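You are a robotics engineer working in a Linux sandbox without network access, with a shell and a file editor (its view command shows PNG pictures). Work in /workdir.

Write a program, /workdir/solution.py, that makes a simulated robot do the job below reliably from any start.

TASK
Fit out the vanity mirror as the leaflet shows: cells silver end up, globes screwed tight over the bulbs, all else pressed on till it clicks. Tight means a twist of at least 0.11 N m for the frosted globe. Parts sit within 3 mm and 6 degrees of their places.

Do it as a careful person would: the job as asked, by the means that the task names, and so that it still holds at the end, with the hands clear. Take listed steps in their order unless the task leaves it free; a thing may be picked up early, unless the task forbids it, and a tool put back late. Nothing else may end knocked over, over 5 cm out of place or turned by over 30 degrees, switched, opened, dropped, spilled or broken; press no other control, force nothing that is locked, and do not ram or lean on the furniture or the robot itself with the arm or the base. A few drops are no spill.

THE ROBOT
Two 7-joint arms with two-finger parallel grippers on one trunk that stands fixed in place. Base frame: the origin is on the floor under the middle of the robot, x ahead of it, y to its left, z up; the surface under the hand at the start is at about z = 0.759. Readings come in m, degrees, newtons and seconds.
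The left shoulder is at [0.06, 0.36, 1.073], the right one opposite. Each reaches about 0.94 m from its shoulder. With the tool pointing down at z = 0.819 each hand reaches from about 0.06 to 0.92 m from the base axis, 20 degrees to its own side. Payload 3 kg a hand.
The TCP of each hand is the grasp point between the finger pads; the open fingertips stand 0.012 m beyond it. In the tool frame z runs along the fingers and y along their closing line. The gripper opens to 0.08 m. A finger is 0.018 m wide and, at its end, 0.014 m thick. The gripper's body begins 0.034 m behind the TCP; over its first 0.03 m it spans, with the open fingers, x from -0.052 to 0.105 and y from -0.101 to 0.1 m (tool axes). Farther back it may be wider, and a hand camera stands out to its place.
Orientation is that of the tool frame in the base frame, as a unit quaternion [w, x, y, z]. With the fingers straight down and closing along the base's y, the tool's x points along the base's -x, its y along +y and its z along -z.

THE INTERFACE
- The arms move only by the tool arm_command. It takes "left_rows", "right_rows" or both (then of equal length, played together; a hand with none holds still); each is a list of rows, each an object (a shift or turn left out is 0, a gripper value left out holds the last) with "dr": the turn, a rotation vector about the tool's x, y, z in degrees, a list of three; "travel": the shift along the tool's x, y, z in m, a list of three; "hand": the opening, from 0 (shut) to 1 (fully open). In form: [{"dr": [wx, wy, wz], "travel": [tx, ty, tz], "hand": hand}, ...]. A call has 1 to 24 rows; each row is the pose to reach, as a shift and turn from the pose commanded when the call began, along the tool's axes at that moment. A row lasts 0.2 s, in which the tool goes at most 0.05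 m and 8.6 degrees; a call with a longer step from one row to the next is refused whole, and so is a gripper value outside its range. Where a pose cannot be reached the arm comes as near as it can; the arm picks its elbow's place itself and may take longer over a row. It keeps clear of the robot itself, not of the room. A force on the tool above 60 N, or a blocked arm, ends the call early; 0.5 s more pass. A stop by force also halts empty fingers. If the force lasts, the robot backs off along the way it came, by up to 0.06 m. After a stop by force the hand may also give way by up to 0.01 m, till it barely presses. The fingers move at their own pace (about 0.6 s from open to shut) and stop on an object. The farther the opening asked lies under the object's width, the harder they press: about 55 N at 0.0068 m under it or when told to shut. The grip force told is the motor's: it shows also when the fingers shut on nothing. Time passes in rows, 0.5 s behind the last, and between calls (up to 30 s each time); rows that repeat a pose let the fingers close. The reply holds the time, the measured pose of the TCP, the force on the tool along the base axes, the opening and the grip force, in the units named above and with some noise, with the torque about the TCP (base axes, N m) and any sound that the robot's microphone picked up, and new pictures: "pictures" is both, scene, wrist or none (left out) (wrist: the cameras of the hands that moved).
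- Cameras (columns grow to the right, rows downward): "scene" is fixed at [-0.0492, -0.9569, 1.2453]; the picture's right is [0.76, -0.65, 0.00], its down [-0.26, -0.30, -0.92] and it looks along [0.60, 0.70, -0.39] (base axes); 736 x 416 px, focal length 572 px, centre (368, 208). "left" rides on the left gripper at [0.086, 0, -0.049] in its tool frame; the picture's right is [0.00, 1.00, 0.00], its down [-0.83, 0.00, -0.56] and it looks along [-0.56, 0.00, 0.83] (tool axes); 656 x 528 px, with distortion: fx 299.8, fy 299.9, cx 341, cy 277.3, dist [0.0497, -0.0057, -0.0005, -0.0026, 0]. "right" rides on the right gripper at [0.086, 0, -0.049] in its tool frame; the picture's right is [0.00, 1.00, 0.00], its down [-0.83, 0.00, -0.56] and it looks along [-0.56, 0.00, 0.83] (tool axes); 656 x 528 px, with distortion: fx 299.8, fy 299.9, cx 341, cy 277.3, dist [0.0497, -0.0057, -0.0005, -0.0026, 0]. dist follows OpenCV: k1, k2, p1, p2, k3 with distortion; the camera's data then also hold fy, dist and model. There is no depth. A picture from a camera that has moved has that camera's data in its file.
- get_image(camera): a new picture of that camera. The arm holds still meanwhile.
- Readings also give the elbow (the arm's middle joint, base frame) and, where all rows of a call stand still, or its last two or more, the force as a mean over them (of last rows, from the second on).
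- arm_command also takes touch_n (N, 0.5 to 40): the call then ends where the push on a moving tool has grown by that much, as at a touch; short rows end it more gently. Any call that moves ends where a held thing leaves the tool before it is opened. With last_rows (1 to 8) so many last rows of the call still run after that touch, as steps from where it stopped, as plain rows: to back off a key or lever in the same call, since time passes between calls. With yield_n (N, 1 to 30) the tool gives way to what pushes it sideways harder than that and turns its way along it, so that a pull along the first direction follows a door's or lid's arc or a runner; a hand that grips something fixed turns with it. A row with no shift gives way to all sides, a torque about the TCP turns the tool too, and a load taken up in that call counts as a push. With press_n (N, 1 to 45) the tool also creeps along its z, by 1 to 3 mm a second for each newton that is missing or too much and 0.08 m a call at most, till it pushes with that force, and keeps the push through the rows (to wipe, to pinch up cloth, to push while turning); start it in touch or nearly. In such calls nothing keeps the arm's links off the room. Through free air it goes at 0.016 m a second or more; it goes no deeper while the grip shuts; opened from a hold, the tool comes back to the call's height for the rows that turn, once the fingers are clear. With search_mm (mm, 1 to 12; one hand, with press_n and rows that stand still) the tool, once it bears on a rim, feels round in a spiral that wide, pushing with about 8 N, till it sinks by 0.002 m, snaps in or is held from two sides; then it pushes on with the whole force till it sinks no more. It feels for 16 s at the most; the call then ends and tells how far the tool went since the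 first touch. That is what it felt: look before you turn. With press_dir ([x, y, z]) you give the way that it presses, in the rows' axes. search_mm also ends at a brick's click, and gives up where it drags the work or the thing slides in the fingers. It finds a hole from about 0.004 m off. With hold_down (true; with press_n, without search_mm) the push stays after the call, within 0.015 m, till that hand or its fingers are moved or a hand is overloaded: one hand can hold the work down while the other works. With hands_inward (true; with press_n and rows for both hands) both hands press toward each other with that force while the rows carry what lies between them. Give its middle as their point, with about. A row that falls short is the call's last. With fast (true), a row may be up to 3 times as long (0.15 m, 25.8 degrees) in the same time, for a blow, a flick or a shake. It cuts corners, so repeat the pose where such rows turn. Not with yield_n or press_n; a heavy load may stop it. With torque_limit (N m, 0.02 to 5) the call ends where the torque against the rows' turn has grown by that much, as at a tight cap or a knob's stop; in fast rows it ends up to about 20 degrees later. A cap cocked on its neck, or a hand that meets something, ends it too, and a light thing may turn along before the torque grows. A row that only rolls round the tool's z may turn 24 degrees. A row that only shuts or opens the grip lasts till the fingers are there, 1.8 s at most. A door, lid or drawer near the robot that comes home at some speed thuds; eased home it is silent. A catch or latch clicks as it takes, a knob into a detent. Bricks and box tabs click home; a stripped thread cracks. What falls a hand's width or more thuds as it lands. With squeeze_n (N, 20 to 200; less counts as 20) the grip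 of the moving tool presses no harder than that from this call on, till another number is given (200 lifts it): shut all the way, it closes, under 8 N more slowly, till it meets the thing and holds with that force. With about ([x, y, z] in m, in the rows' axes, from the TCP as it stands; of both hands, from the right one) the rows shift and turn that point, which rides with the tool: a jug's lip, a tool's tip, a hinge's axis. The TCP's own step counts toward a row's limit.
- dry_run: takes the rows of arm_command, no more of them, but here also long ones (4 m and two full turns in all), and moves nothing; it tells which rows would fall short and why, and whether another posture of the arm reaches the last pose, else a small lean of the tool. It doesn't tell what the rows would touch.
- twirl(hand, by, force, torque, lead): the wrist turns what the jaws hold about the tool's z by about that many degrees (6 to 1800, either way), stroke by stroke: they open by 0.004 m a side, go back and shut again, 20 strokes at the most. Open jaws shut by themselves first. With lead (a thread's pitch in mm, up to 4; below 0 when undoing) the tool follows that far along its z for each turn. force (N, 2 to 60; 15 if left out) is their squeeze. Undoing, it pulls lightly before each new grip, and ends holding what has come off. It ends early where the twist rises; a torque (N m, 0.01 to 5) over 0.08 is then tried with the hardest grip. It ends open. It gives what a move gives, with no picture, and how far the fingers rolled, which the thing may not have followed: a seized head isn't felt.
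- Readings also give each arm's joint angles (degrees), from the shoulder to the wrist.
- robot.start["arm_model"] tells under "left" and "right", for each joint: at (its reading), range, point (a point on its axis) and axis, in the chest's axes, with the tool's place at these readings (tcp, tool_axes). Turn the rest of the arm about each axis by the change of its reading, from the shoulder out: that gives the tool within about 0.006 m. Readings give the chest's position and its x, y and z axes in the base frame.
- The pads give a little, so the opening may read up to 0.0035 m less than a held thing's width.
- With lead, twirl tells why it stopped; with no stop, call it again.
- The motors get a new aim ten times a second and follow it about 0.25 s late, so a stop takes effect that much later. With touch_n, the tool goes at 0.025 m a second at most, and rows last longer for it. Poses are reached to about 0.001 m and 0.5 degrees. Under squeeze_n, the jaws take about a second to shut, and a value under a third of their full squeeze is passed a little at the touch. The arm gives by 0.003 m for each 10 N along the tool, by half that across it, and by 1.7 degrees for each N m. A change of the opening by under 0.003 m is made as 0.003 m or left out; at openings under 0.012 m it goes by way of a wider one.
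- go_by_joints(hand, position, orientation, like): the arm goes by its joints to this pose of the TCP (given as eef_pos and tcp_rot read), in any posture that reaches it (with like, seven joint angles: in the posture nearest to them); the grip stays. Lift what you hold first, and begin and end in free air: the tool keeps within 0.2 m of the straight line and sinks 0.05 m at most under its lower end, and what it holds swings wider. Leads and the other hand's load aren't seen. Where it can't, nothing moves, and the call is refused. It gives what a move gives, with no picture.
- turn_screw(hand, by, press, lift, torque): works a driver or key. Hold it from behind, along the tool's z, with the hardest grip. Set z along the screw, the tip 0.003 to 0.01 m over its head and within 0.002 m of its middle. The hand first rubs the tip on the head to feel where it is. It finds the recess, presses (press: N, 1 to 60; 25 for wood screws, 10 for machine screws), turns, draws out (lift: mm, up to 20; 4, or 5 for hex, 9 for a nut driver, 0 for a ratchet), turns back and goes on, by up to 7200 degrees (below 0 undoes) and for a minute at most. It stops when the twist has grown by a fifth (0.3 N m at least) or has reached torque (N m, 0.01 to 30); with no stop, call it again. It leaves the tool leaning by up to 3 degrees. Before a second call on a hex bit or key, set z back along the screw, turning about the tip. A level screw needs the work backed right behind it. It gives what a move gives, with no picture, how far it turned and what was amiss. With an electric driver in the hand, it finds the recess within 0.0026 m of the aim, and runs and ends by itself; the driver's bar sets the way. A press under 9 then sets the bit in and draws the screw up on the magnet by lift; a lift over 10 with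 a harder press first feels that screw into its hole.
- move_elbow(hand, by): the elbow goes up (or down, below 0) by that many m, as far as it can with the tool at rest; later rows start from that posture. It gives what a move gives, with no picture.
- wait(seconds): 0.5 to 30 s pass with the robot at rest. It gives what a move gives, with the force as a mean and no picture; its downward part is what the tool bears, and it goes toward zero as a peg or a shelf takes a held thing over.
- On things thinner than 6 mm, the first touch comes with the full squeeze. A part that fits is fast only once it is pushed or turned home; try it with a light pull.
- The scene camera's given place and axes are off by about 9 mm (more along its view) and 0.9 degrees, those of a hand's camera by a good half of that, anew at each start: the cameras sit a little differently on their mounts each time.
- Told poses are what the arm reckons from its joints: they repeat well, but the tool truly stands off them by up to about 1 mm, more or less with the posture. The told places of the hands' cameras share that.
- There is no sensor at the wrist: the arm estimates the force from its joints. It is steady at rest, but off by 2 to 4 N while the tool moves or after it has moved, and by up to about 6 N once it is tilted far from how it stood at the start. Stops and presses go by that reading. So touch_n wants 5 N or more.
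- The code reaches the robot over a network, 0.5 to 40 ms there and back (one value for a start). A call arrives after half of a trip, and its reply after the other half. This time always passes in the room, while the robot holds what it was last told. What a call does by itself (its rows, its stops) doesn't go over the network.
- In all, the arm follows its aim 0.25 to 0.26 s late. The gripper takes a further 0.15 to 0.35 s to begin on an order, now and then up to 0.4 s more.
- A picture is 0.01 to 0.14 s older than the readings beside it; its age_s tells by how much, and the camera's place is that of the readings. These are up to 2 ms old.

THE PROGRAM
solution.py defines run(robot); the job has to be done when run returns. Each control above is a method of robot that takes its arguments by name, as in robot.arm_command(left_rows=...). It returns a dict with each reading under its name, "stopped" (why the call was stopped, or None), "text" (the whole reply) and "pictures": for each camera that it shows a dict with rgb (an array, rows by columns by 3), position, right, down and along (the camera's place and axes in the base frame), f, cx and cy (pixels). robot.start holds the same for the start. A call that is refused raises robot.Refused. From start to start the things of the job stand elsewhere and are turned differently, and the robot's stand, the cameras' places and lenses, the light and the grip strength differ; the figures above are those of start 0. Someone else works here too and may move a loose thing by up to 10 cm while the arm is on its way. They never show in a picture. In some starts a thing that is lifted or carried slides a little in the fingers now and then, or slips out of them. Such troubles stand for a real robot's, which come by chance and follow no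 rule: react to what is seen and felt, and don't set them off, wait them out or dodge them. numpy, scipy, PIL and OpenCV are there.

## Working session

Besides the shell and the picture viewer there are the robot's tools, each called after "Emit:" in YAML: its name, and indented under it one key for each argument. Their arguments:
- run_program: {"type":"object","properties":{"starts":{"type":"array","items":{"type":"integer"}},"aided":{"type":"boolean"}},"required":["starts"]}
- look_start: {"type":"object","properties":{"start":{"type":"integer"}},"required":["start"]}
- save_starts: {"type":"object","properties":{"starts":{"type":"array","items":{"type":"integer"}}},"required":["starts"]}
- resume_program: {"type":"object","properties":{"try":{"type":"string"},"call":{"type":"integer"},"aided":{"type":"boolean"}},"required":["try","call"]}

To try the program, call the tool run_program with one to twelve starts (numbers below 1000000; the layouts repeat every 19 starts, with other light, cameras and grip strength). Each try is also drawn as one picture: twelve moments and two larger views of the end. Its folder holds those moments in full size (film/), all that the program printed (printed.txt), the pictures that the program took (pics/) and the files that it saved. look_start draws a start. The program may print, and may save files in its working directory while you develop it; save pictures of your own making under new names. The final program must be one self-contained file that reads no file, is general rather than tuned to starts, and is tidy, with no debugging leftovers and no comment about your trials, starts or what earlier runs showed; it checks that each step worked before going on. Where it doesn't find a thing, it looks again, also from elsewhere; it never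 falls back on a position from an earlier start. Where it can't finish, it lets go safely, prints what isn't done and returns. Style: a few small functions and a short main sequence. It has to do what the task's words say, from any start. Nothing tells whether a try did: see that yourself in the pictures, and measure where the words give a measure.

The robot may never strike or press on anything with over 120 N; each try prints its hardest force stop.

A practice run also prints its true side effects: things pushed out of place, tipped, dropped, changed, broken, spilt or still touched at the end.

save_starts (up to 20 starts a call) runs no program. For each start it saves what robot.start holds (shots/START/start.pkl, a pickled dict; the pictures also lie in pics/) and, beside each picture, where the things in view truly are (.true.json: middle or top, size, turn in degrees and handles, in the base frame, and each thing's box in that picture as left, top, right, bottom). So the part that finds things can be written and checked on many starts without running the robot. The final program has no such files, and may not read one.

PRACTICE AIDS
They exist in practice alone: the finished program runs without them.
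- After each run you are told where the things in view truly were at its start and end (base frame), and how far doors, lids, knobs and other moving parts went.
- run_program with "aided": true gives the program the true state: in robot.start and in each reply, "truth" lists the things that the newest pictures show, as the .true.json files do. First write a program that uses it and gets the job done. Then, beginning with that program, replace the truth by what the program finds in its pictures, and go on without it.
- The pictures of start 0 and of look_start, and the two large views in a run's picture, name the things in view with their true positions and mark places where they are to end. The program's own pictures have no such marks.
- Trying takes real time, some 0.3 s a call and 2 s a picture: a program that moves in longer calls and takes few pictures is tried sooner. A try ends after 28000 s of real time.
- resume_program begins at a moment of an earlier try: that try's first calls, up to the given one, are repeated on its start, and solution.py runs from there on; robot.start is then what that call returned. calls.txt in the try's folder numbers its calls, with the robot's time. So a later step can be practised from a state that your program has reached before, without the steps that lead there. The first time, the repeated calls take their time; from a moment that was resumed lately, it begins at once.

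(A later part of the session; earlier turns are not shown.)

```bash
cd /workdir && sed -n 1,560p solution.py
```

```text
"""Fits out the vanity mirror: cells, cover, magnifying mirror, knob, bulbs, globes.

The left hand fits every part. The right hand brings what lies out of the left one's reach
and holds lying parts up for it. Both hand cameras are calibrated on the frame first.
Lengths are in metres and angles in degrees; tables of shapes are in millimetres.
"""
import contextlib
import itertools
from dataclasses import dataclass, field
from functools import cached_property

import cv2
import numpy as np
from scipy import ndimage
from scipy.optimize import least_squares
from scipy.spatial.transform import Rotation

MM = 0.001
UP = np.array([0.0, 0.0, 1.0])


class Trouble(Exception):
    """A step did not work; the text says how."""


# ---------------------------------------------------------------- geometry

def unit(vectors):
    return vectors / np.maximum(np.linalg.norm(vectors, axis=-1, keepdims=True), 1e-12)


def turned(yaw, tilt=0.0, roll=0.0):
    """Rotation matrices from turns about z, then y, then x."""
    angles = np.stack(np.broadcast_arrays(yaw, tilt, roll), -1)
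    return Rotation.from_euler('ZYX', angles, degrees=True).as_matrix()


def attitude(angles):
    """The tool's axes. At zero it points down, with its camera on the robot's side."""
    return turned(*np.asarray(angles, float).T) * [-1.0, 1.0, -1.0]


def angles_of(axes):
    return Rotation.from_matrix(axes * [-1.0, 1.0, -1.0]).as_euler('ZYX', degrees=True)


def heading(vector):
    return np.degrees(np.arctan2(vector[..., 1], vector[..., 0]))


def wrapped(angle, period=360):
    return (angle + period / 2) % period - period / 2


def placed(pose, points):
    """Points given in the axes of a pose (x, y, z, yaw[, tilt, roll]), in the base frame."""
    return pose[:3] + np.asarray(points) @ turned(*pose[3:]).T


def local(pose, points):
    return (np.asarray(points) - pose[:3]) @ turned(*pose[3:])


def lattice(*axes):
    return np.stack(np.meshgrid(*axes, indexing='ij'), -1)


def circle(centre, radius, count=24):
    """Points on a level circle with their tangents, as rows of six numbers."""
    angle = np.arange(count) * 2 * np.pi / count
    out = np.stack([np.cos(angle), np.sin(angle), 0 * angle], 1)
    return np.hstack([(centre + radius * out) * MM, np.cross(UP, out)])


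def segment(start, end, step=6.0):
    start, end = np.array(start, float), np.array(end, float)
    count = max(2, round(np.linalg.norm(end - start) / step))
    share = (np.arange(count)[:, None] + 0.5) / count
    return np.hstack([(start + share * (end - start)) * MM, np.tile(unit(end - start), (count, 1))])


def rectangle(x0, x1, y0, y1, z, step=6.0):
    corners = [(x0, y0, z), (x1, y0, z), (x1, y1, z), (x0, y1, z)]
    return np.vstack([segment(corners[i - 1], corners[i], step) for i in range(4)])


def block(x0, x1, y0, y1, low, high):
    """Points on the sides and the top of a box."""
    top = lattice(np.arange(x0, x1, 12), np.arange(y0, y1, 12), [high]).reshape(-1, 3) * MM
    sides = [rectangle(x0, x1, y0, y1, z, step)[:, :3] for z, step in ((low, 8), ((low + high) / 2, 8), (high, 3))]
    return np.vstack([top, *sides])


def moved(outline, pose):
    return np.hstack([placed(pose, outline[:, :3]), outline[:, 3:] @ turned(*pose[3:]).T])


# ---------------------------------------------------------------- pictures

@dataclass
class Camera:
    """How far a hand camera sits off its told place, and the colour it gives to white."""
    offset: np.ndarray = field(default_factory=lambda: np.zeros(6))
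    white: np.ndarray = field(default_factory=lambda: np.full(3, 200.0))


def pick_pixels(image, pixels, smooth=cv2.INTER_LINEAR):
    flat = np.nan_to_num(pixels, nan=-9.0).astype(np.float32).reshape(-1, 2)
    padded = np.vstack([flat, np.zeros((1024 - len(flat) % 1024, 2), np.float32)])
    values = cv2.remap(image, padded.reshape(-1, 1024, 2), None, smooth, borderMode=cv2.BORDER_REPLICATE)
    return values.reshape(len(padded), -1)[:len(flat)].reshape(pixels.shape[:-1] + image.shape[2:])


def edge_field(image, blur):
    """Per pixel the direction of its edge, at twice the angle, with a length up to one."""
    image = cv2.GaussianBlur(image, (0, 0), 0.8)
    gx, gy = cv2.Sobel(image, -1, 1, 0) / 8, cv2.Sobel(image, -1, 0, 1) / 8
    doubled = np.dstack([(gy * gy - gx * gx).sum(2), -(2 * gx * gy).sum(2)])
    doubled /= np.linalg.norm(doubled, axis=2, keepdims=True) + 40
    return cv2.GaussianBlur(doubled, (0, 0), blur)


def doubled_angle(directions):
    x, y = np.moveaxis(unit(directions[..., :2]), -1, 0)
    return np.stack([x * x - y * y, 2 * x * y], -1)


class View:
    """One picture of a hand camera, with the pose of the tool when it was taken."""

    def __init__(self, camera, picture, tcp, axes, opening):
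        self.camera, self.picture, self.tcp, self.axes, self.opening = camera, picture, tcp, axes, opening
        self.rgb = cv2.GaussianBlur(picture['rgb'].astype(np.float32), (0, 0), 0.6)
        told = np.stack([picture['right'], picture['down'], picture['along']], 1)
        self.told = Rotation.from_matrix(told).as_matrix()

    @property
    def eye(self):
        return self.picture['position'] + self.told @ self.camera.offset[:3]

    @cached_property
    def edge_field(self):
        return edge_field(self.rgb, 1.5)

    @cached_property
    def tints(self):
        """Where the picture has each of the parts' colours."""
        red, green, blue = np.moveaxis(self.rgb / self.camera.white + 0.01, 2, 0)
        red, blue = red / green, blue / green
        masks = {'yellow': (blue < 0.65) & (red > 0.9) & (red < 1.35) & (green > 0.2),
                 'copper': (red > 1.2) & (blue < 0.95),
                 'green': (red < 0.7) & (blue < 0.97),
                 'pale': (np.abs(red - 1) < 0.11) & (np.abs(blue - 1) < 0.11) & (green > 0.35)}
        return {name: mask.astype(np.float32) for name, mask in masks.items()}

    def project(self, points):
        """Pixels of points; those behind the camera or far to its side get none."""
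        axes = self.told @ Rotation.from_rotvec(self.camera.offset[3:]).as_matrix()
        x, y, depth = np.moveaxis((points - self.eye) @ axes, -1, 0)
        depth = np.where(2 * depth > np.hypot(x, y), depth, np.nan)
        x, y, lens = x / depth, y / depth, self.picture
        k1, k2, p1, p2, k3 = lens['dist']
        r2 = x * x + y * y
        gain = 1 + r2 * (k1 + r2 * (k2 + r2 * k3))
        u = x * gain + 2 * p1 * x * y + p2 * (r2 + 2 * x * x)
        v = y * gain + 2 * p2 * x * y + p1 * (r2 + 2 * y * y)
        return np.stack([lens['cx'] + lens['f'] * u, lens['cy'] + lens['fy'] * v], -1)

    @cached_property
    def open_sight(self):
        """The pixels that are neither at the picture's border nor on a finger."""
        mask = np.zeros(self.rgb.shape[:2], np.float32)
        mask[5:-5, 5:-5] = 1
        for side in (-1, 1):
            corners = [(x, side * (self.opening / 2 / MM + y), z) for x in (-10, 10)
                       for y, z in ((-1, 13), (15, 13), (-1, -40), (28, -22), (28, -40))]
            pixels = self.project(self.tcp + np.array(corners) * MM @ self.axes.T)
            cv2.fillConvexPoly(mask, cv2.convexHull(pixels[np.isfinite(pixels[:, 0])].astype(np.int32)), 0)
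        return mask

    def shows(self, pixels):
        return pick_pixels(self.open_sight, pixels, cv2.INTER_NEAREST) > 0

    def trace(self, outline):
        """The pixels of an outline and its directions there."""
        pixels = self.project(outline[..., :3])
        return pixels, unit(self.project(outline[..., :3] + 0.1 * MM * outline[..., 3:]) - pixels)

    def edges(self, outline, reach):
        """For each point of an outline: its pixel, its normal, and how far along that the edge lies."""
        pixels, along = self.trace(outline)
        normal = along[:, ::-1] * [1, -1]
        steps = np.arange(-reach - 1, reach + 1.01, 0.25)
        line = pixels[:, None] + normal[:, None] * steps[:, None]
        profile = sum(pick_pixels(self.rgb, line + side * along[:, None], cv2.INTER_CUBIC) for side in (-1, 0, 1))
        slope, steps = np.linalg.norm(profile[:, 4:] - profile[:, :-4], axis=2) / 3, steps[3:-3]
        before, here, after = slope[:, :-2], slope[:, 1:-1], slope[:, 2:]
        merit = (here >= before) * (here > after) * (here > 4) * here * np.exp(-(steps / reach) ** 2)
        best = np.arange(len(merit)), merit.argmax(1)
        bend = np.minimum(before[best] - 2 * here[best] + after[best], -1e-6)
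        offset = steps[best[1]] + 0.125 * (before[best] - after[best]) / bend
        return pixels, normal, np.where(merit[best] > 0, offset, np.nan)


def nearest(views, point, count=4):
    return sorted(views, key=lambda view: np.linalg.norm(view.eye[:2] - point[:2]))[:count]


def fit(model, guess, slack, reaches, fingers_too=False):
    """Adjusts numbers until the outlines made from them lie on the pictures' edges.

    model(numbers) lists (view, outline, which points show); slack is how far each number
    may be off its guess. Returns the numbers and the share of points that lie on an edge.
    """
    guess, slack = np.array(guess, float), np.array(slack, float)
    numbers, free = guess.copy(), np.flatnonzero(slack)
    for reach in reaches:
        outlines = model(numbers)
        found = [view.edges(outline, reach) for view, outline, _ in outlines]
        pixels, normal, offset = (np.concatenate(column) for column in zip(*found))
        shown = np.concatenate([visible & (view.shows(seen[0]) | fingers_too)
                                for (view, _, visible), seen in zip(outlines, found)])
        used = shown & np.isfinite(offset)
        nudged = []
        for i in free:
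            trial = numbers + 0.01 * slack[i] * (np.arange(len(guess)) == i)
            there = np.concatenate([view.project(outline[:, :3]) for view, outline, _ in model(trial)])
            nudged.append(100 * ((there - pixels) * normal).sum(1)[used])
        slopes, miss = np.nan_to_num(np.array(nudged).T), offset[used]
        for _ in range(5):
            weighted = slopes.T / (1 + (miss / max(reach / 4, 0.4)) ** 2)
            step = np.linalg.solve(weighted @ slopes + np.eye(len(free)),
                                   weighted @ offset[used] - (numbers - guess)[free] / slack[free])
            miss = offset[used] - slopes @ step
        numbers[free] += step * slack[free]
    return numbers, (np.abs(miss) < 0.8).sum() / max(shown.sum(), 20)


def match(view, outline, pose, span, turns, lifts=(0.0,), pitch=1.5 * MM):
    """Slides and turns a flat outline round a pose; returns the pose where it meets most edges."""
    half, shift = int(np.linalg.norm(outline[:, :2], axis=1).max() / pitch) + 20, int(span / pitch)
    steps = np.arange(-half - shift, half + shift + 1) * pitch
    best = (-np.inf, pose)
    for lift in lifts:
        pixels = view.project(pose[:3] + lattice(steps, steps, [lift])[:, :, 0].transpose(1, 0, 2))
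        edges = edge_field(pick_pixels(view.rgb, pixels), 1.2) * view.shows(pixels)[..., None]
        for turn in turns:
            trial = pose + [0, 0, lift, turn]
            lines = moved(outline, trial)
            rays = lines[:, :3] - view.eye
            flat = view.eye + rays * (trial[2] - view.eye[2]) / rays[:, 2:]
            column, row = np.clip(np.round((flat - trial[:3])[:, :2] / pitch) + half, 0, 2 * half).astype(int).T
            pattern = np.zeros((2 * half + 1, 2 * half + 1, 2), np.float32)
            pattern[row, column] = doubled_angle(lines[:, 3:])
            _, score, _, at = cv2.minMaxLoc(cv2.matchTemplate(edges, pattern, cv2.TM_CCORR))
            if score > best[0]:
                best = (score, trial + [(at[0] - shift) * pitch, (at[1] - shift) * pitch, 0, 0])
    return best[1]


# ---------------------------------------------------------------- the frame
# Its origin is amid the six sockets, level with their tops; y runs from the cell holder to the far end.

SOCKETS = [(x, y) for x in (69, -69) for y in (78, 0, -78)]
CELL_HOLES = [(11.5, -173.6), (-11.5, -173.6)]
HOLDER, STUD, SHAFT = (0, -173.6), (0, 39), (0, -120)
FRAME_HEIGHT = 33 * MM
CALIBRATION_SLACK = np.r_[0.01, 0.01, 0.01, 1.0, [0.006] * 3, [0.01] * 3]


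def frame_outline(covered=()):
    """The frame's sharp edges, without the sockets that carry something."""
    lines = [rectangle(-89, 89, -98, 104, -11, 5), rectangle(-79.8, 79.8, -192.1, -155.1, 0.8, 4)]
    for x, y in SOCKETS:
        if (x, y) not in covered:
            lines += [circle([x, y, 0], 10), circle([x, y, -1.5], 4.3, 16)]
        lines.append(circle([x, y, -10.3], 14.7))
    return np.vstack(lines)


def fit_frame(view, outline, pose, slack, reaches):
    return fit(lambda trial: [(view, moved(outline, trial), True)], pose, slack, reaches)


def find_frame(view, guess, span, turn):
    """The frame's pose in a picture of a camera that need not be calibrated."""
    outline = frame_outline()
    pose = match(view, outline, guess, span, np.arange(-turn, turn + 1, 2.0), np.arange(-20, 21, 10) * MM)
    pose = match(view, outline, pose, 10 * MM, np.arange(-2, 2.1, 1.0), np.arange(-8, 9, 4) * MM)
    return fit_frame(view, outline, np.r_[pose, 0, 0], [0.005, 0.005, 0.01, 2, 1, 1], (5, 4, 3, 2, 2))


def finger_outline(view):
    """The edges of the open finger pads that the hand's own camera sees."""
    lines = []
    for side in (-1, 1):
        pad = side * view.opening / 2 / MM
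        lines += [segment([8.7, pad + side * 9.4, -4], [8.7, pad + side * 9.4, 7], 0.5),
                  segment([8.7, pad + side * 1.5, 9.3], [8.7, pad + side * 8, 9.3], 0.3),
                  segment([-8.7, pad + side, -6], [-8.7, pad + side * 5, -6], 0.3)]
    lines = np.vstack(lines)
    return np.hstack([view.tcp + lines[:, :3] @ view.axes.T, lines[:, 3:] @ view.axes.T])


def frame_colour(views, pose):
    """The colour in which pictures show the white band between the glass and the cell holder."""
    band = placed(pose, lattice(np.arange(-80, 81, 10), [-145, -105], [-10]).reshape(-1, 3) * MM)
    colours = [pick_pixels(view.rgb, view.project(band))[view.shows(view.project(band))] for view in views]
    return np.median(np.vstack(colours), 0)


def calibrate_roughly(views, guess):
    """The frame's pose and the camera's offset that suit all pictures best; also what each picture shows of it."""
    camera, points = views[0].camera, frame_outline()[:, :3]
    found = [(view, *find_frame(view, guess, 35 * MM, 2)) for view in views]
    found = {view: view.project(placed(pose, points)) for view, pose, share in found if share > 0.4}
    if len(found) < 3:
        raise Trouble('the frame does not show well enough to calibrate a camera')
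    shown = {view: view.shows(pixels) for view, pixels in found.items()}

    def misses(numbers):
        camera.offset = numbers[4:]
        return np.concatenate([(view.project(placed(numbers[:4], points)) - pixels)[shown[view]].ravel()
                               for view, pixels in found.items()])

    return least_squares(misses, np.r_[guess, np.zeros(6)], x_scale=CALIBRATION_SLACK, loss='soft_l1').x, shown


def calibrate(views, guess):
    """Finds a camera's true place from pictures of the frame and the fingers; returns the frame's pose."""
    camera, outline = views[0].camera, frame_outline()
    rough, shown = calibrate_roughly(views, guess)
    fingers = [(view, finger_outline(view), True) for view in shown]

    def model(numbers):
        camera.offset = numbers[4:10]
        return fingers + [(view, moved(outline, numbers[:4] + [*arm_error, 0]), shown[view])
                          for view, arm_error in zip(shown, numbers[10:].reshape(-1, 3))]

    errors = np.ones(3 * len(shown))
    start, slack = np.r_[rough, 0 * errors], np.r_[CALIBRATION_SLACK, 0.25 * MM * errors]
    fits = [fit(model, start, slack, (*wide, 10, 7, 7, 5, 4, 3, 2, 2), True) for wide in ((10,), (20, 14))]
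    numbers, share = max(fits, key=lambda result: result[1])
    camera.offset = numbers[4:10]
    if share < 0.55 or np.mean([np.abs(view.edges(lines, 3)[2]) < 1.5 for view, lines, _ in fingers]) < 0.6:
        raise Trouble('the pictures of the frame and the fingers do not agree')
    camera.white = frame_colour(shown, numbers[:4])
    return numbers[:4]


# ---------------------------------------------------------------- the parts

@dataclass(frozen=True)
class Kind:
    """The shape of a thing, measured up its axis from its foot."""
    name: str
    count: int
    height: float
    radius: float
    hold: float = 0.0    # how far down the fingertips come when it stands
    tubes: tuple = ()    # radius, from, to
    rims: tuple = ()     # radius, where, and which way its flat face looks (0: it has none)
    spots: tuple = ()    # where on the axis which colour shows
    ball: float = 0.0    # where the centre of a ball lies
    length: float = 0.0  # the long side of a box
    lies: bool = False   # whether it also rests on its side


CELL = Kind('cell', 2, 50, 7, 37.5, tubes=((7, 1, 48),), spots=((22, 'green'), (8, 'green')), lies=True,
            rims=((7, 0, -1), (7, 35, 0), (6.8, 49, 1), (2.6, 49.6, 1)))
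COVER = Kind('cover', 1, 24, 15, 8, spots=((24, 'copper'),), length=53)
MIRROR = Kind('magnifying mirror', 1, 16, 24, 3.5, tubes=((24, 1, 14),),
              rims=((24, 0, -1), (23.6, 15, 1), (21.5, 16, 1)))
KNOB = Kind('knob', 1, 16, 12, 3.5, tubes=((12, 1, 14),), spots=((16, 'copper'),), rims=((12, 0, -1), (11.8, 14.5, 1)))
BULB = Kind('bulb', 6, 31, 6.5, 15.5, tubes=((4, 0.5, 8.5), (6.5, 9.5, 21), (6, 22, 26)), lies=True,
            spots=((26.5, 'yellow'), (13, 'pale')),
            rims=((3.9, 0.4, -1), (6.5, 9.2, -1), (6.3, 21.1, 0), (3.8, 30.7, 1)))
GLOBE = Kind('globe', 6, 39, 18.9, 11.7, tubes=((13.5, 1, 6),), spots=((21, 'pale'),), ball=20.8,
             rims=((13.5, 0.4, -1),))
KINDS = [CELL, COVER, MIRROR, KNOB, BULB, GLOBE]
JAR = Kind('jar', 1, 101, 50, rims=((49, 101, 1),))
POT = Kind('pot', 2, 66, 42, rims=((41, 66, 1),))


@dataclass(eq=False)
class Part:
    """A loose part: the middle of its axis, and its own axes, of which z runs from foot to top."""
    kind: Kind
    centre: np.ndarray
    axes: np.ndarray
    merit: float = 0.0

    def at(self, along):
        return self.centre + self.axes[:, 2] * (along - self.kind.height / 2) * MM

    @property
    def upright(self):
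        return self.axes[2, 2] > 0.96

    @property
    def skin(self):
        """Points all over its surface."""
        kind, middle = self.kind, self.kind.height / 2
        if kind.length:
            points = block(-kind.length / 2, kind.length / 2, -kind.radius, kind.radius, 0, kind.height)
        else:
            levels, tubes = np.linspace(0, kind.height, 11), np.array(kind.tubes or [(kind.radius, 0, 1)])
            radii = np.interp(levels, tubes[:, 1:].ravel(), tubes[:, 0].repeat(2))
            if kind.ball:
                neck = radii * (levels < kind.ball)
                radii = np.sqrt(np.maximum(kind.radius ** 2 - (levels - kind.ball) ** 2, neck ** 2))
            points = np.vstack([circle([0, 0, level], radius, 30)[:, :3] for level, radius in zip(levels, radii)])
        return self.centre + (points - middle * MM * UP) @ self.axes.T


def box_lines(kind, eye):
    half = np.array([kind.length / 2, kind.radius, kind.height / 2])
    for axis, signs in itertools.product(range(3), itertools.product((-1, 1), repeat=2)):
        others, along = [i for i in range(3) if i != axis], np.eye(3)[axis]
        points = np.linspace(-0.85, 0.85, round(half[axis] / 2))[:, None] * along * half
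        points[:, others] = signs * half[others]
        yield points + [0, 0, half[2]], along, ((eye - [0, 0, half[2]])[..., others] * signs > half[others]).any(-1)


def round_lines(kind, eye):
    bearing, distance = np.arctan2(eye[..., 1], eye[..., 0]), np.hypot(eye[..., 0], eye[..., 1]) + 1e-6

    def outward(angle):
        return np.stack([np.cos(angle), np.sin(angle), 0 * angle], -1)

    for (radius, low, high), side in itertools.product(kind.tubes, (-1, 1)):
        out = outward(bearing + side * np.arccos(np.minimum(radius / distance, 1)))
        count = max(3, round((high - low) / 2.5))
        steep = distance > 0.3 * np.abs(eye[..., 2] - high)
        yield radius * out + np.linspace(low, high, count)[:, None] * UP, UP, steep
    for radius, level, face in kind.rims:
        out = outward(np.linspace(0, 2 * np.pi, round(10 + 1.5 * radius), endpoint=False))
        facing = (out * eye).sum(-1) > radius + 0.1 * np.abs(eye[..., 2] - level)
        yield radius * out + level * UP, np.cross(UP, out), facing | (face * (eye[..., 2] - level) > 0)


def ball_lines(kind, eye):
    """The ball's limb, and those lines of its neck that the ball does not hide."""
    sight = eye - kind.ball * UP
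    way, sine = unit(sight), kind.radius / np.linalg.norm(sight, axis=-1, keepdims=True)
    across = unit(np.cross(way, [0.01, 0.02, 1.0]))
    angle = np.linspace(0, 2 * np.pi, 40, endpoint=False)[:, None]
    out = across * np.cos(angle) + np.cross(way, across) * np.sin(angle)
    limb = kind.radius * (way * sine + out * np.sqrt(1 - sine ** 2))
    yield limb + kind.ball * UP, np.cross(way, out), limb[..., 2] > -0.65 * kind.radius
    for points, along, visible in round_lines(kind, eye):
        ray = unit(eye - points)
        beside = np.linalg.norm(np.cross(kind.ball * UP - points, ray), axis=-1) > kind.radius + 0.5
        yield points, along, visible & (beside | (((kind.ball * UP - points) * ray).sum(-1) < 0))


def silhouette(kind, centres, axes, eye, thin=1):
    """The outline of a part, or of many, as seen from a place, and which of its points show."""
    middle = kind.height / 2 * UP
    own_eye = ((eye - centres)[..., None, :] @ axes) / MM + middle
    lines, visible = [], []
    for points, along, shows in (ball_lines if kind.ball else box_lines if kind.length else round_lines)(kind, own_eye):
        shape = own_eye.shape[:-2] + points.shape[-2:]
        points, along = (np.broadcast_to(each, shape)[..., ::thin, :] for each in (points, along))
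        lines.append(np.concatenate([centres[..., None, :] + (points - middle) @ axes.T * MM, along @ axes.T], -1))
        visible.append(np.broadcast_to(shows, shape[:-1])[..., ::thin])
    return np.concatenate(lines, -2), np.concatenate(visible, -1)


def refine(part, views, slack, reaches, basis=np.eye(3)):
    """Fits a part to pictures; slack bounds its shift (mm) and turn along the axes of basis."""
    def changed(numbers):
        turn = Rotation.from_rotvec(basis @ numbers[3:], degrees=True).as_matrix()
        return part.centre + basis @ numbers[:3] * MM, turn @ part.axes

    def model(numbers):
        return [(view, *silhouette(part.kind, *changed(numbers), view.eye)) for view in views]

    numbers, merit = fit(model, np.zeros(6), slack, reaches)
    return Part(part.kind, *changed(numbers), merit)


def rests(kind):
    """The ways in which a part can rest: its axes at each turn, and how high its middle then lies."""
    standing = turned(np.arange(0, 180, 7.5 if kind.length else 180)), kind.height / 2
    return [standing] + [(turned(np.arange(0, 360, 10.0), 90), kind.radius)] * kind.lies


def coloured(views, points, tint):
    """Whether points have a colour in any of the pictures."""
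    pixels = [view.project(points) for view in views]
    return sum(pick_pixels(view.tints[tint], there) * view.shows(there) for view, there in zip(views, pixels)) > 0.7


def edge_share(kind, views, centres, axes):
    """How well the outlines of parts at these places meet the pictures' edges."""
    total, count = 0.0, 0
    for view in views:
        outline, visible = silhouette(kind, centres, axes, view.eye, thin=2 + (kind is MIRROR) * 2)
        pixels, along = view.trace(outline)
        shown = visible & view.shows(pixels)
        agreement = np.nan_to_num((pick_pixels(view.edge_field, pixels) * doubled_angle(along)).sum(-1))
        total, count = total + (agreement * shown).sum(1), count + shown.sum(1)
    return total / (count + 20)


def trials(kind, views, ground):
    """Scores a part on every point of the ground where its colours show, in every way it can rest."""
    for turns, lift in rests(kind):
        mark = (kind.spots[0][0] - kind.height / 2) * MM if kind.spots else 0.0
        marks = ground[::1 + (kind.radius > 12)] + (lift * MM + turns[0, 2, 2] * mark) * UP
        for _, tint in kind.spots[:1]:
            marks = marks[coloured(views, marks, tint)]
        for axes in turns[:len(turns) * bool(len(marks))]:
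            centres = marks - axes[:, 2] * mark
            parts, scores = Part(kind, centres, axes), edge_share(kind, views, centres, axes)
            for along, tint in () if parts.upright else kind.spots[1:]:
                scores = scores * coloured(views, parts.at(along), tint)
            yield from (Part(kind, centres[i], axes, scores[i]) for i in np.flatnonzero(scores > 0.08))


def search(kind, views, strips, most):
    """The likeliest places of a part on some strips of ground, fitted to the nearest pictures."""
    scored = [part for ground in strips for part in trials(kind, nearest(views, ground.mean(0)), ground)]
    found = []
    for part in sorted(scored, key=lambda part: -part.merit)[:4000]:
        if len(found) < most and all(np.linalg.norm(part.centre - other.centre) > kind.radius * MM for other in found):
            found.append(part)
    return [settle(part, nearest(views, part.centre), (4, 3, 2, 2)) for part in found
            if sum(view.shows(view.project(part.centre)) for view in nearest(views, part.centre)) > 1]


def settle(part, views, reaches):
    """Fits a part that rests on something level."""
    return refine(part, views, [2, 2, 1, 0, 0, 8 if part.kind.length or not part.upright else 0], reaches)


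# ---------------------------------------------------------------- the table
# A tray's origin lies on the table under its middle, the leaflet's at its front left foot.

TRAY_HALF, TRAY_FLOOR = np.array([90, 125]) * MM, 5 * MM
BULB_RINGS = [(-62, y) for y in (-80, 0, 80)]
CELL_RINGS = [(52, 50), (52, -10)]
JAR_CONTROLS = (-85, -45, -24, 24)
LEVEL = 125 * MM


def find_outline(views, outline, guess, span):
    """The pose of something that stands on the table, matched in each picture and fitted to all."""
    def model(pose):
        return [(view, moved(outline, pose), True) for view in views]

    poses = [match(view, outline, guess, span, np.arange(-20, 21, 2.0)) for view in views]
    fits = [fit(model, pose + [0, aside * MM, 0, 0], [0.003, 0.003, 0, 2], (6, 4, 3, 2))
            for pose in poses for aside in (0, -12, 12, -24)]
    return max(fits, key=lambda result: result[1])[0]


def tray_outline():
    rim = rectangle(-89.5, 89.5, -124.5, 124.5, 10.3, 4)
```

```bash
cd /workdir && sed -n 560,1080p solution.py
```

```text
    rim = rectangle(-89.5, 89.5, -124.5, 124.5, 10.3, 4)
    straight = (np.abs(rim[:, :2]) < TRAY_HALF - 15 * MM).any(1)
    return np.vstack([rim[straight]] + [circle([x, y, 13.5], 7.8) for x, y in BULB_RINGS])


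def tray_solid(with_cells):
    lines = [rectangle(-90 + inset, 90 - inset, -125 + inset, 125 - inset, 10.5, 2) for inset in (0, 4)]
    lines += [circle([x, y, 13.5], 8) for x, y in BULB_RINGS]
    lines += [circle([x, y, 17.5], 10.8) for x, y in CELL_RINGS if with_cells]
    return np.vstack(lines)[:, :3]


def leaflet_outline():
    ends = [([20, 0, 2.5], [191, 0, 2.5]), ([191, 0, 2.5], [191, -80, 2.5]),
            ([3, 0, 7], [91.6, 0, 160]), ([-1.2, 0, 7], [-1.2, -100, 7])]
    return np.vstack([segment(*pair, 3) for pair in ends])


def leaflet_solid():
    """The leaflet, and the crowded ground behind it and along the back of the table."""
    face = [segment([-2, y, 0], [152, y, 267], 10)[:, :3] for y in (2, -20, -50, -90, -140, -200)]
    backs = [lattice([x], np.arange(*ys, 12), heights).reshape(-1, 3) * MM
             for x, ys, heights in ((295, (450, 1100), (40, 85)), (380, (-100, 1100), (100, 150)))]
    return np.vstack([*face, *backs, rectangle(0, 191, -80, 0, 5, 3)[:, :3], block(210, 305, -150, -80, 30, 150)])


def frame_solid():
    rings = [circle([x, y, 0], 10)[:, :3] for x, y in SOCKETS] + [circle([*STUD, -5], 7)[:, :3]]
    return np.vstack([block(-96, 96, -154, 111, -33, -10), block(-81, 81, -193, -155, -33, 1),
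                      block(-24, 24, -186, -162, 1, 7), *rings])


class Table:
    """What is known of the frame, the parts and all that stands about them."""

    def __init__(self, frame):
        self.frame, self.top = frame, frame[2] - FRAME_HEIGHT
        self.trays, self.leaflet, self.clutter = [], None, []
        self.loose, self.fitted = [], []
        self.tried = []  # grasps that did not work
        self.drags = 0   # how often a part was dragged, which may pull its tray along
        self.leeway = 0  # how many millimetres of room a grasp may lack, once there was no other

    def spot(self, x, y):
        """The pose on the table's top at millimetres from the frame's origin."""
        return np.r_[placed(self.frame, [x * MM, y * MM, -FRAME_HEIGHT]), self.frame[3]]

    def floor(self, points):
        """The height of what a part would rest on at these points."""
        in_tray = np.any([(np.abs(local(tray, points)[..., :2]) < TRAY_HALF).all(-1) for tray in self.trays], 0)
        x, y, _ = np.moveaxis(local(self.frame, points) / MM, -1, 0)
        on_frame = (np.abs(x) < 95) & (y > -155) & (y < 110)
        return np.where(on_frame, self.frame[2] - 10.5 * MM, self.top + TRAY_FLOOR * in_tray)

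    def strips(self, xs, ys):
        """Points on the ground at millimetres from the frame's origin, in strips from right to left."""
        points = placed(self.frame, lattice(xs, ys, [0])[:, :, 0] * MM)
        points[..., 2] = self.floor(points)
        seats = np.array([*SOCKETS, STUD, SHAFT, HOLDER])
        taken = np.linalg.norm(lattice(xs, ys)[:, :, None] - seats, axis=3).min(2) < 18
        return [points[:, first:first + 45][~taken[:, first:first + 45]] for first in range(0, len(ys), 45)]

    def find_surroundings(self, views):
        self.trays = [find_outline(nearest(views, guess), tray_outline(), guess, 80 * MM)
                      for guess in (self.spot(10, 260), self.spot(10, -350))]
        guess = self.spot(-100, -505)
        self.leaflet = find_outline(nearest(views, guess), leaflet_outline(), guess, 70 * MM)
        behind = self.strips(np.arange(140, 260, 2), np.arange(-480, -60, 2))
        self.clutter = [thing for kind in (JAR, POT) for thing in search(kind, views, behind, kind.count)]

    def find_parts(self, views):
        """Lists the loose parts: of each kind the likeliest ones that do not overlap, as many as are left."""
        strips = self.strips(np.arange(-150, 160, 2), np.arange(-540, 500, 2))
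        found = [part for kind in KINDS if self.missing(kind)
                 for part in search(kind, views, strips, 3 * kind.count + 5) if not self.on_controls(part.centre)]
        self.loose = []
        for part in sorted(found, key=lambda part: -part.merit):
            room = len(self.of_kind(part.kind)) < self.missing(part.kind)
            if part.merit > 0.37 and room and not any(overlap(part, other) for other in self.loose + self.mounted()):
                self.loose.append(part)

    def find_again(self, part, views):
        """Searches for a part close round the spot where it was seen."""
        ground = part.centre + lattice(np.arange(-14, 15, 1.5), np.arange(-14, 15, 1.5), [0]).reshape(-1, 3) * MM
        ground[:, 2] = self.floor(part.centre)
        return max(search(part.kind, views, [ground], 3), key=lambda found: found.merit, default=None)

    def follow_frame(self, views):
        """Updates the frame's pose, which gives way to pushes, by its own edges and those of the parts on it."""
        uppermost = {place.spot: place for place in self.fitted if place.kind is not CELL}
        outline = frame_outline(uppermost)

        def model(pose):
            parts = [place.seated(pose) for place in uppermost.values()]
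            return ([(view, moved(outline, pose), True) for view in views]
                    + [(view, *silhouette(part.kind, part.centre, part.axes, view.eye))
                       for part in parts for view in views])

        guesses, fits = [self.frame], []
        for span, turn in ((12 * MM, 4), (110 * MM, 30)):
            guesses += [match(view, outline, self.frame, span, np.arange(-turn, turn + 1, 1.0)) for view in views]
            fits += [fit(model, guess, [0.002, 0.002, 0.0007, 1], (8, 6, 4, 3, 2, 2)) for guess in guesses[len(fits):]]
            pose, share = max(fits, key=lambda result: result[1])
            if share > 0.4:
                self.frame = pose
                return
        raise Trouble('the frame does not show')

    def off_leaflet(self, pose):
        """The pose, moved to the left as far as a hand needs to turn beside the leaflet."""
        lack = max(0.2 - local(self.leaflet, pose[:3])[1], 0)
        return np.r_[pose[:3] + lack * turned(self.leaflet[3])[:, 1], pose[3:]]

    def margin(self, point):
        """How far a point lies inside the clear part of the table."""
        x, y, _ = local(self.leaflet, point)
        return min(x + 0.015, 0.22 - x, y - 0.01)

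    def jar_poses(self):
        return [np.r_[thing.at(0), self.leaflet[3]] for thing in self.clutter if thing.kind is JAR]

    def on_controls(self, point):
        """Whether a point lies on the control block of the brush washer's jar, which is coloured like some parts."""
        x0, x1, y0, y1 = JAR_CONTROLS
        return any(x0 < x < x1 and y0 < y < y1 for x, y, _ in (local(pose, point) / MM for pose in self.jar_poses()))

    def of_kind(self, kind):
        return [part for part in self.loose if part.kind is kind]

    def missing(self, kind):
        return kind.count - sum(place.kind is kind for place in self.fitted)

    def mounted(self):
        return [place.seated(self.frame) for place in self.fitted]

    def obstacles(self, without=()):
        """Points on all that a hand must keep off."""
        solids = [placed(self.frame, frame_solid()), placed(self.leaflet, leaflet_solid())]
        solids += [placed(tray, tray_solid(tray is self.trays[0])) for tray in self.trays]
        solids += [part.skin for part in self.loose + self.mounted() + self.clutter if part not in without]
        solids += [placed(pose, block(*JAR_CONTROLS, 0, 32)) for pose in self.jar_poses()]
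        return np.vstack(solids)


def overlap(part, other):
    ends = [np.array([each.at(share * each.kind.height)[:2] for share in (0.15, 0.5, 0.85)]) for each in (part, other)]
    return np.linalg.norm(ends[0][:, None] - ends[1], axis=2).min() < 0.8 * (part.kind.radius + other.kind.radius) * MM


# ---------------------------------------------------------------- the arms

FULL_OPENING = 0.08
CAMERA_PLACE, CAMERA_SIGHT = np.array([0.086, 0.0, -0.049]), np.array([-0.5624, 0.0, 0.8269])
UPPER_ARM, FOREARM, CROOK, STRETCH = 0.3266, 0.3928, 12.1, 0.708
WRIST_BEHIND, WRIST_ASIDE = 0.2069, 0.088
OVER_ALL, REST_JOINTS = 1.12, [-14, -60, 0, 159, 0, 82, -14]


def waypoints(start, end, step):
    """Poses along a straight line, the last one twice so that no corner is cut."""
    distance, angle = np.linalg.norm((end - start)[:3]), np.abs(end - start)[3:].sum()
    if distance < 1.5 * MM and angle < 1.2:
        return []
    count = int(max(distance / step, angle / min(8, 0.4 * step / MM))) + 1
    return [*np.linspace(start, end, count + 1)[1:], end]


class Arm:
    """One arm. A pose is the TCP's place followed by the three angles of its attitude."""

    def __init__(self, robot, side, readings):
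        self.robot, self.side, self.readings = robot, side, readings
        self.sign = 1 if side == 'left' else -1
        self.shoulder = np.array([0.06, 0.36 * self.sign, 1.073])
        self.camera, self.partner, self.hold, self.clicks = Camera(), None, None, 0

    def read(self, name):
        return np.array(self.readings[f'{self.side}_{name}'], float)

    @property
    def tcp(self):
        return self.read('eef_pos')

    @property
    def axes(self):
        return Rotation.from_quat(np.roll(self.read('tcp_rot'), -1)).as_matrix()

    @property
    def opening(self):
        return float(self.read('grip_width'))

    @property
    def pose(self):
        return self.unwound(np.r_[self.tcp, angles_of(self.axes)])

    def wrist_turn(self, poses):
        """How far the last joint stands off the middle of its range."""
        return wrapped(poses[..., 3] - heading(poses[..., :3] - self.shoulder) + 45 * self.sign)

    def unwound(self, pose):
        yaw = heading(pose[:3] - self.shoulder) - 45 * self.sign + self.wrist_turn(pose)
        return np.r_[pose[:3], yaw, pose[4:]]

    def forearm(self, poses):
        """Points along the forearm, from the wrist back, while the elbow is up."""
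        along = attitude(poses[..., 3:])[..., 2]
        behind = poses[..., :3] - WRIST_BEHIND * along
        way = behind - self.shoulder
        for _ in range(4):
            line = behind - WRIST_ASIDE * unit(np.cross(np.cross(along, way), along)) - self.shoulder
            length = np.linalg.norm(line, axis=-1, keepdims=True)
            fold = np.arccos(np.minimum((length ** 2 + FOREARM ** 2 - UPPER_ARM ** 2) / (2 * FOREARM * length), 1))
            slope = np.arcsin(line[..., 2:] / length) - fold - np.radians(CROOK)
            way = unit(line * [1, 1, 0]) * np.cos(slope) + UP * np.sin(slope)
        return [self.shoulder + line - way * back for back in (0, 0.06, 0.12)]

    def within_stretch(self, poses):
        return np.linalg.norm(self.forearm(poses)[0] - self.shoulder, axis=-1) < STRETCH

    def reaches(self, poses):
        """Whether the arm is long enough, and neither the forearm's roll nor the last joint is near its end."""
        aside = ((self.forearm(poses)[0] - poses[..., :3])[..., None, :] @ attitude(poses[..., 3:]))[..., 0, :]
        turn = self.wrist_turn(poses)
        roll = wrapped(heading(aside) + 45 * self.sign - turn)
        return self.within_stretch(poses) & (np.maximum(np.abs(turn), np.abs(turn + roll)) < 148) & (np.abs(roll) < 75)

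    def command(self, rows, **options):
        reply = self.robot.arm_command(**{f'{self.side}_rows': rows}, **options)
        self.readings.update(reply)
        self.clicks += 'snap' in reply['text']
        return reply

    def follow(self, *poses, step=0.045, **options):
        """Goes through poses in straight lines; returns why it stopped early, if it did."""
        path = [self.pose]
        for pose in map(self.unwound, poses):
            path += waypoints(path[-1], pose, step)
        for first in range(0, len(path) - 1, 24):
            origin, axes = path[first][:3], attitude(path[first][3:])
            rows = [{'travel': ((pose[:3] - origin) @ axes).tolist(),
                     'dr': Rotation.from_matrix(axes.T @ attitude(pose[3:])).as_rotvec(degrees=True).tolist()}
                    for pose in path[first + 1:first + 25]]
            stopped = self.command(rows, **options)['stopped']
            if stopped or np.linalg.norm(self.tcp - path[first + len(rows)][:3]) > 6 * MM:
                return stopped or 'it fell short'
        return None

    def move(self, *poses, gently=False):
        """Goes through free air; gently, it goes slowly and stops at a touch."""
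        stopped = self.follow(*poses, step=5 * MM, touch_n=15) if gently else self.follow(*poses)
        if stopped:
            raise Trouble(f'the {self.side} arm was stopped: {stopped}')

    def feel(self, pose):
        """Creeps towards a pose until it touches something; returns how far short it ended."""
        stopped = self.follow(pose, step=1.5 * MM, touch_n=7)
        if stopped and 'as much as was asked' not in stopped:
            raise Trouble(f'the {self.side} arm was stopped: {stopped}')
        return np.linalg.norm(self.tcp - pose[:3])

    def cross(self, pose, height):
        """Rises to a height, goes over the pose and sinks to it."""
        self.move(*(self.drawn_in(np.r_[each[:2], max(each[2], height), each[3:]]) for each in (self.pose, pose)), pose)

    def grip(self, opening, squeeze=200):
        self.command([{'hand': float(np.clip(opening / FULL_OPENING, 0, 1))}, {}], squeeze_n=squeeze)

    def twirl(self, by, torque):
        self.readings.update(self.robot.twirl(hand=self.side, by=by, force=15, lead=1.5 * by / abs(by), torque=torque))
        return self.readings['text']

    @property
    def rest(self):
        return np.array([0.3, 0.42 * self.sign, OVER_ALL, 0, 0, 0])

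    @property
    def resting(self):
        return np.linalg.norm(self.tcp - self.rest[:3]) < 0.02

    @property
    def twisted(self):
        """Whether the elbow has wandered so far round that a joint may come to its end."""
        return abs(self.read('joint angles')[2]) > 50

    def swing_to(self, position):
        """Goes by the joints to a place high over the table, with the tool down and the elbow up."""
        try:
            self.readings.update(self.robot.go_by_joints(hand=self.side, position=position.tolist(),
                                                         orientation=[0, 0, 1, 0], like=REST_JOINTS))
        except self.robot.Refused as refusal:
            raise Trouble(f'the {self.side} arm cannot change its posture: {refusal}') from refusal

    def go_to_rest(self):
        self.cross(self.rest, OVER_ALL)
        if np.abs(self.read('joint angles') - REST_JOINTS).max() > 15:
            self.swing_to(self.rest[:3])

    def look(self):
        picture = self.robot.get_image(camera=self.side)['pictures'][self.side]
        return View(self.camera, picture, self.tcp, self.axes, self.opening)

    def drawn_in(self, pose):
        """The pose, drawn towards the robot as far as the arm's length demands."""
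        pose = pose.copy()
        while not self.within_stretch(pose) and pose[0] > 0.2:
            pose[0] -= 5 * MM
        return pose

    def tour(self, frame, stations, turn):
        """Takes a picture from each station, turned about its spot, or from as near to it as the arm comes."""
        views = []
        for spot, distance, angles in stations:
            angles = np.add(angles, [frame[3] + turn, 0, 0])
            sight = attitude(angles) @ (CAMERA_PLACE + distance * CAMERA_SIGHT)
            pose = self.drawn_in(np.r_[placed(frame, np.array(spot) * MM) - sight, angles])
            with contextlib.suppress(Trouble):
                self.cross(pose, min(self.tcp[2], pose[2]) if views else max(self.tcp[2], pose[2]))
            views.append(self.look())
        return views


# ---------------------------------------------------------------- looking about
# A station of a camera is a spot (mm, by the frame), the distance to it and the tool's attitude.

CALIBRATION = {
    'left': [((0, -30, 0), 0.26, (0, 25, 0)), ((0, -30, 0), 0.22, (-75, 10, 0)), ((0, -30, 0), 0.20, (0, -5, 0)),
             ((0, -30, 0), 0.22, (70, 10, 0)), ((0, -60, 0), 0.24, (0, 20, 20))],
    'right': [((0, -90, 0), 0.25, (80, 5, 0)), ((0, -110, 0), 0.23, (130, 10, 0)), ((0, -100, 0), 0.25, (180, 20, 0)),
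              ((0, -110, 0), 0.22, (30, 5, 0))]}
SURVEY = {
    'left': [((40, 170, -33), 0.28, (0, 15, 0)), ((40, 360, -33), 0.28, (0, 15, 0)),
             ((50, 350, -33), 0.28, (180, 22, 0)), ((50, 170, -33), 0.28, (180, 22, 0)),
             ((50, -20, -33), 0.28, (180, 22, 0))],
    'right': [((40, -220, -33), 0.28, (0, 15, 0)), ((40, -340, -33), 0.29, (0, 15, 0)),
              ((50, -340, -33), 0.29, (180, 22, 0)), ((50, -210, -33), 0.28, (180, 22, 0))]}
TOUR_TURNS = (0, 15, -15)


def sight_frame(arm):
    """Looks over the table, from one side after another, until the frame shows."""
    for x, y in ((0.52, 0.2), (0.45, 0.05), (0.6, 0.35), (0.62, 0.05), (0.45, 0.35)):
        arm.move(np.array([x, y, 1.08, 0, 20, 0]))
        pose, share = find_frame(arm.look(), np.array([x + 0.08, y, 0.793, 0]), 0.18, 24)
        if share > 0.5:
            return pose[:4]
    raise Trouble('the frame does not show')


def map_table(arms, turn):
    """Calibrates both cameras on the frame, and finds all that is on the table."""
    arms[1].go_to_rest()
    frame, views = sight_frame(arms[0]), []
    for arm in arms:
        pictures = arm.tour(frame, CALIBRATION[arm.side][:2], turn)
        arm.grip(FULL_OPENING / 2)
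        pictures += arm.tour(frame, CALIBRATION[arm.side][2:], turn)
        arm.grip(FULL_OPENING)
        pose = calibrate(pictures, frame)
        frame = pose if arm is arms[0] else frame
        views += arm.tour(frame, SURVEY[arm.side], turn)
        arm.go_to_rest()
    table = Table(frame)
    table.find_surroundings(views)
    table.find_parts(views)
    return table


def get_bearings(arms):
    for turn in TOUR_TURNS:
        try:
            return map_table(arms, turn)
        except Trouble as trouble:
            print(trouble)
    raise Trouble('the table could not be made out')


def look_again(arms, table, turn):
    """Finds the frame, its surroundings and the loose parts anew."""
    views = []
    for arm in arms:
        arm.grip(FULL_OPENING)
        views += arm.tour(table.frame, SURVEY[arm.side], turn)
        arm.go_to_rest()
    table.follow_frame(nearest(views, table.frame, 3))
    table.find_surroundings(views)
    table.find_parts(views)


# ---------------------------------------------------------------- grasps
# A grasp is a row of nine numbers: a pose, the width gripped (mm), the spare opening (mm) and a cost.

TIP, PAD = 12.3, 8.8
ROOMS, ROOM_WORTHS, LEAST_ROOM = (-12, 0.8, 2, 6), (-52.7, 1.8, 4.5, 5.5), -1.5
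TILTS = (-15, 0, 15, 30, 42)
SPARES = ((12, 0.0), (7, 0.2), (4, 0.4), (2.5, 0.6))


def tip_drop(tilt):
    """How far the fingertips' lowest corner lies under the TCP."""
    return (TIP * np.cos(np.radians(tilt)) + PAD * np.abs(np.sin(np.radians(tilt)))) * MM


def grasp_rows(sites, yaws, tilts, lifts, width):
    """Every mix of the choices; all but the yaws come with their costs. A site is where the tips come down to."""
    return np.array([[*site + (tip_drop(tilt) + lift * MM) * UP, yaw, tilt, 0, width, spare, a + abs(tilt) / 25 + b + c]
                     for (site, a), yaw, tilt, (lift, b), (spare, c)
                     in itertools.product(sites, yaws, tilts, lifts, SPARES)])


def standing_grasps(part, tilts=(0,)):
    kind, sites, lifts = part.kind, [(part.at(part.kind.hold), 0)], ((0, 0), (3.5, 0.7))
    if not kind.length:
        return grasp_rows(sites, np.arange(0, 360, 10), tilts, lifts, 2 * kind.radius)
    yaws = heading(part.axes[:, 0]) + np.array([0, 180])
    return np.vstack([grasp_rows(sites, yaws, tilts, lifts, 2 * kind.radius),
                      grasp_rows([(sites[0][0], 1)], yaws + 90, tilts, lifts, kind.length)])


def giving_grasps(part):
    """Grasps across a lying part near its foot, which leave its top free for the other hand."""
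    sites = [(part.at(along) - part.kind.radius * MM * UP, abs(along - 5) / 4) for along in (3.5, 5, 6.5)]
    return grasp_rows(sites, [heading(part.axes[:, 2])], [0], ((1.5, 0), (3, 0.8)), 2 * part.kind.radius)


def moving_grasps(part):
    """All grasps by which a part can be carried to another spot; a lying one may be taken askew or by its ends."""
    if part.upright:
        return standing_grasps(part, TILTS)
    rows = []
    for askew in range(-75, 91, 15):
        yaw, column = heading(part.axes[:, 2]) + askew, abs(askew) // 15
        x, y, _ = ((part.skin - part.centre) @ turned(yaw) / MM).T
        lifts = ((1.5, 0), (3, 0.5), (4.5, 2.5 if column in (4, 5) else 1.5), (6.5, 3 if column == 6 else 5))
        lifts += ((8, 6.5),) * (column in (0, 6))
        for share in (-1, -0.5, 0, 0.5, 1):
            shift = share * (12, 9, 7, 1.5, 3, 4.5, 6)[column]
            between = y[np.abs(x - shift) < PAD + 1]
            site = part.centre + turned(yaw) @ [shift, (between.min() + between.max()) / 2, -part.kind.radius] * MM
            cost = (0, 1, 2.5, 3.5, 4, 3.2, 1)[column] + share ** 2
            rows.append(grasp_rows([(site, cost)], [yaw, yaw + 180], TILTS, lifts, np.ptp(between)))
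    return np.vstack(rows)


def dragging_grasps(part):
    """Poses in which the gap between the fingertips rides on top of a lying part."""
    yaws, lifts = heading(part.axes[:, 2]) + np.array([0, 180]), [(part.kind.radius - 0.5, 0)]
    rows = np.vstack([grasp_rows([(part.centre, abs(askew) / 20)], yaws + askew, range(-15, 41, 5), lifts, 0)
                      for askew in range(-30, 31, 10)])
    return rows[rows[:, 7] == 7]


def outside(*overhangs):
    """The distance to a box from how far a point lies beyond each of its sides; below zero inside."""
    return np.sqrt(sum(np.maximum(each, 0) ** 2 for each in overhangs)) + np.minimum(np.maximum.reduce(overhangs), 0)


def room(arm, grasps, obstacles):
    """How many millimetres the hand has to spare as it comes along its axis and shuts."""
    reach = np.linalg.norm((obstacles - grasps[:, :3].mean(0))[:, :2], axis=1) - np.ptp(grasps[:, :2], axis=0).max()
    rise = obstacles[:, 2] - grasps[:, 2].min()
    near, high = obstacles[(reach < 0.07) & (rise > -0.025)], obstacles[(reach < 0.14 + rise) & (rise > -0.003)]
    tall, rooms = obstacles[rise > 0.1], []
    for batch in np.array_split(grasps, len(grasps) // 100 + 1):
        tcp, axes, half, spare = batch[:, None, :3], attitude(batch[:, 3:6]), batch[:, 6:7] / 2, batch[:, 7:8] / 2
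        x, y, z = np.moveaxis((near - tcp) @ axes / MM, 2, 0)
        back = np.clip((TIP - z) / 34, 0, 1)
        fingers = outside(np.abs(x) - 9 - 2 * back, np.abs(y) - half - spare - 14 - 12.5 * back, 2 * (z - TIP + 0.6))
        x, y, z = np.moveaxis((high - tcp) @ axes / MM, 2, 0)
        body = np.minimum(outside(np.abs(x) - np.clip(14 - z / 5, 21, 45), np.abs(y) - 101, z + 34),
                          outside(np.abs(x - 26.5) - 78.5, np.abs(y) - 24, z + 41))
        forearm = np.hstack([np.linalg.norm(tall - points[:, None], axis=2) / MM - radius
                             for points, radius in zip(arm.forearm(batch[:, :6]), (80, 62, 62))])
        gaps = np.hstack([fingers, (body - 2) / 1.5, forearm / 5, spare])
        rooms.append(gaps.min(1))
    return np.concatenate(rooms)


def shifted(pose, shift):
    return np.r_[pose[:3] + shift, pose[3:]]


def backed(poses, distance):
    """The poses drawn back along the tool's axis."""
    shift = attitude(poses[..., 3:6])[..., 2] * np.asarray(distance)[..., None]
    return np.concatenate([poses[..., :3] - shift, poses[..., 3:6]], -1)


def raised(poses, height):
    """The poses drawn back along the tool's axis up to a height."""
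    return backed(poses, np.maximum(height - poses[..., 2], 0) / -attitude(poses[..., 3:6])[..., 2, 2])


def ranked(arm, grasps, table, without=()):
    """Those grasps that the arm reaches and has room for, best first; the last number is now their worth."""
    grasps = grasps[arm.reaches(grasps[:, :6]) & arm.reaches(raised(grasps, table.top + LEVEL))]
    if not len(grasps):
        return grasps
    rooms = room(arm, grasps, table.obstacles(without))
    worth = np.interp(rooms, ROOMS, ROOM_WORTHS) - grasps[:, 8] - (arm.wrist_turn(grasps) / 150) ** 2
    for tried in table.tried:
        alike = np.abs(wrapped(grasps[:, 3] - tried[3], 180)) < 20
        worth -= 2.5 * alike * (np.linalg.norm(grasps[:, :3] - tried[:3], axis=1) < 5 * MM)
    order = np.argsort(-worth)
    return np.c_[grasps[:, :8], worth][order][rooms[order] > LEAST_ROOM - table.leeway]


# ---------------------------------------------------------------- handling

@dataclass
class Hold:
    """A held part in the tool's axes, and the grasp that it was taken with, measured from the floor under it."""
    part: Part
    grasp: np.ndarray
    width: float

    @property
    def rested(self):
        """The part, turned as it will be when it is set down."""
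        return Part(self.part.kind, self.part.centre, attitude(self.grasp[3:6]) @ self.part.axes)
```

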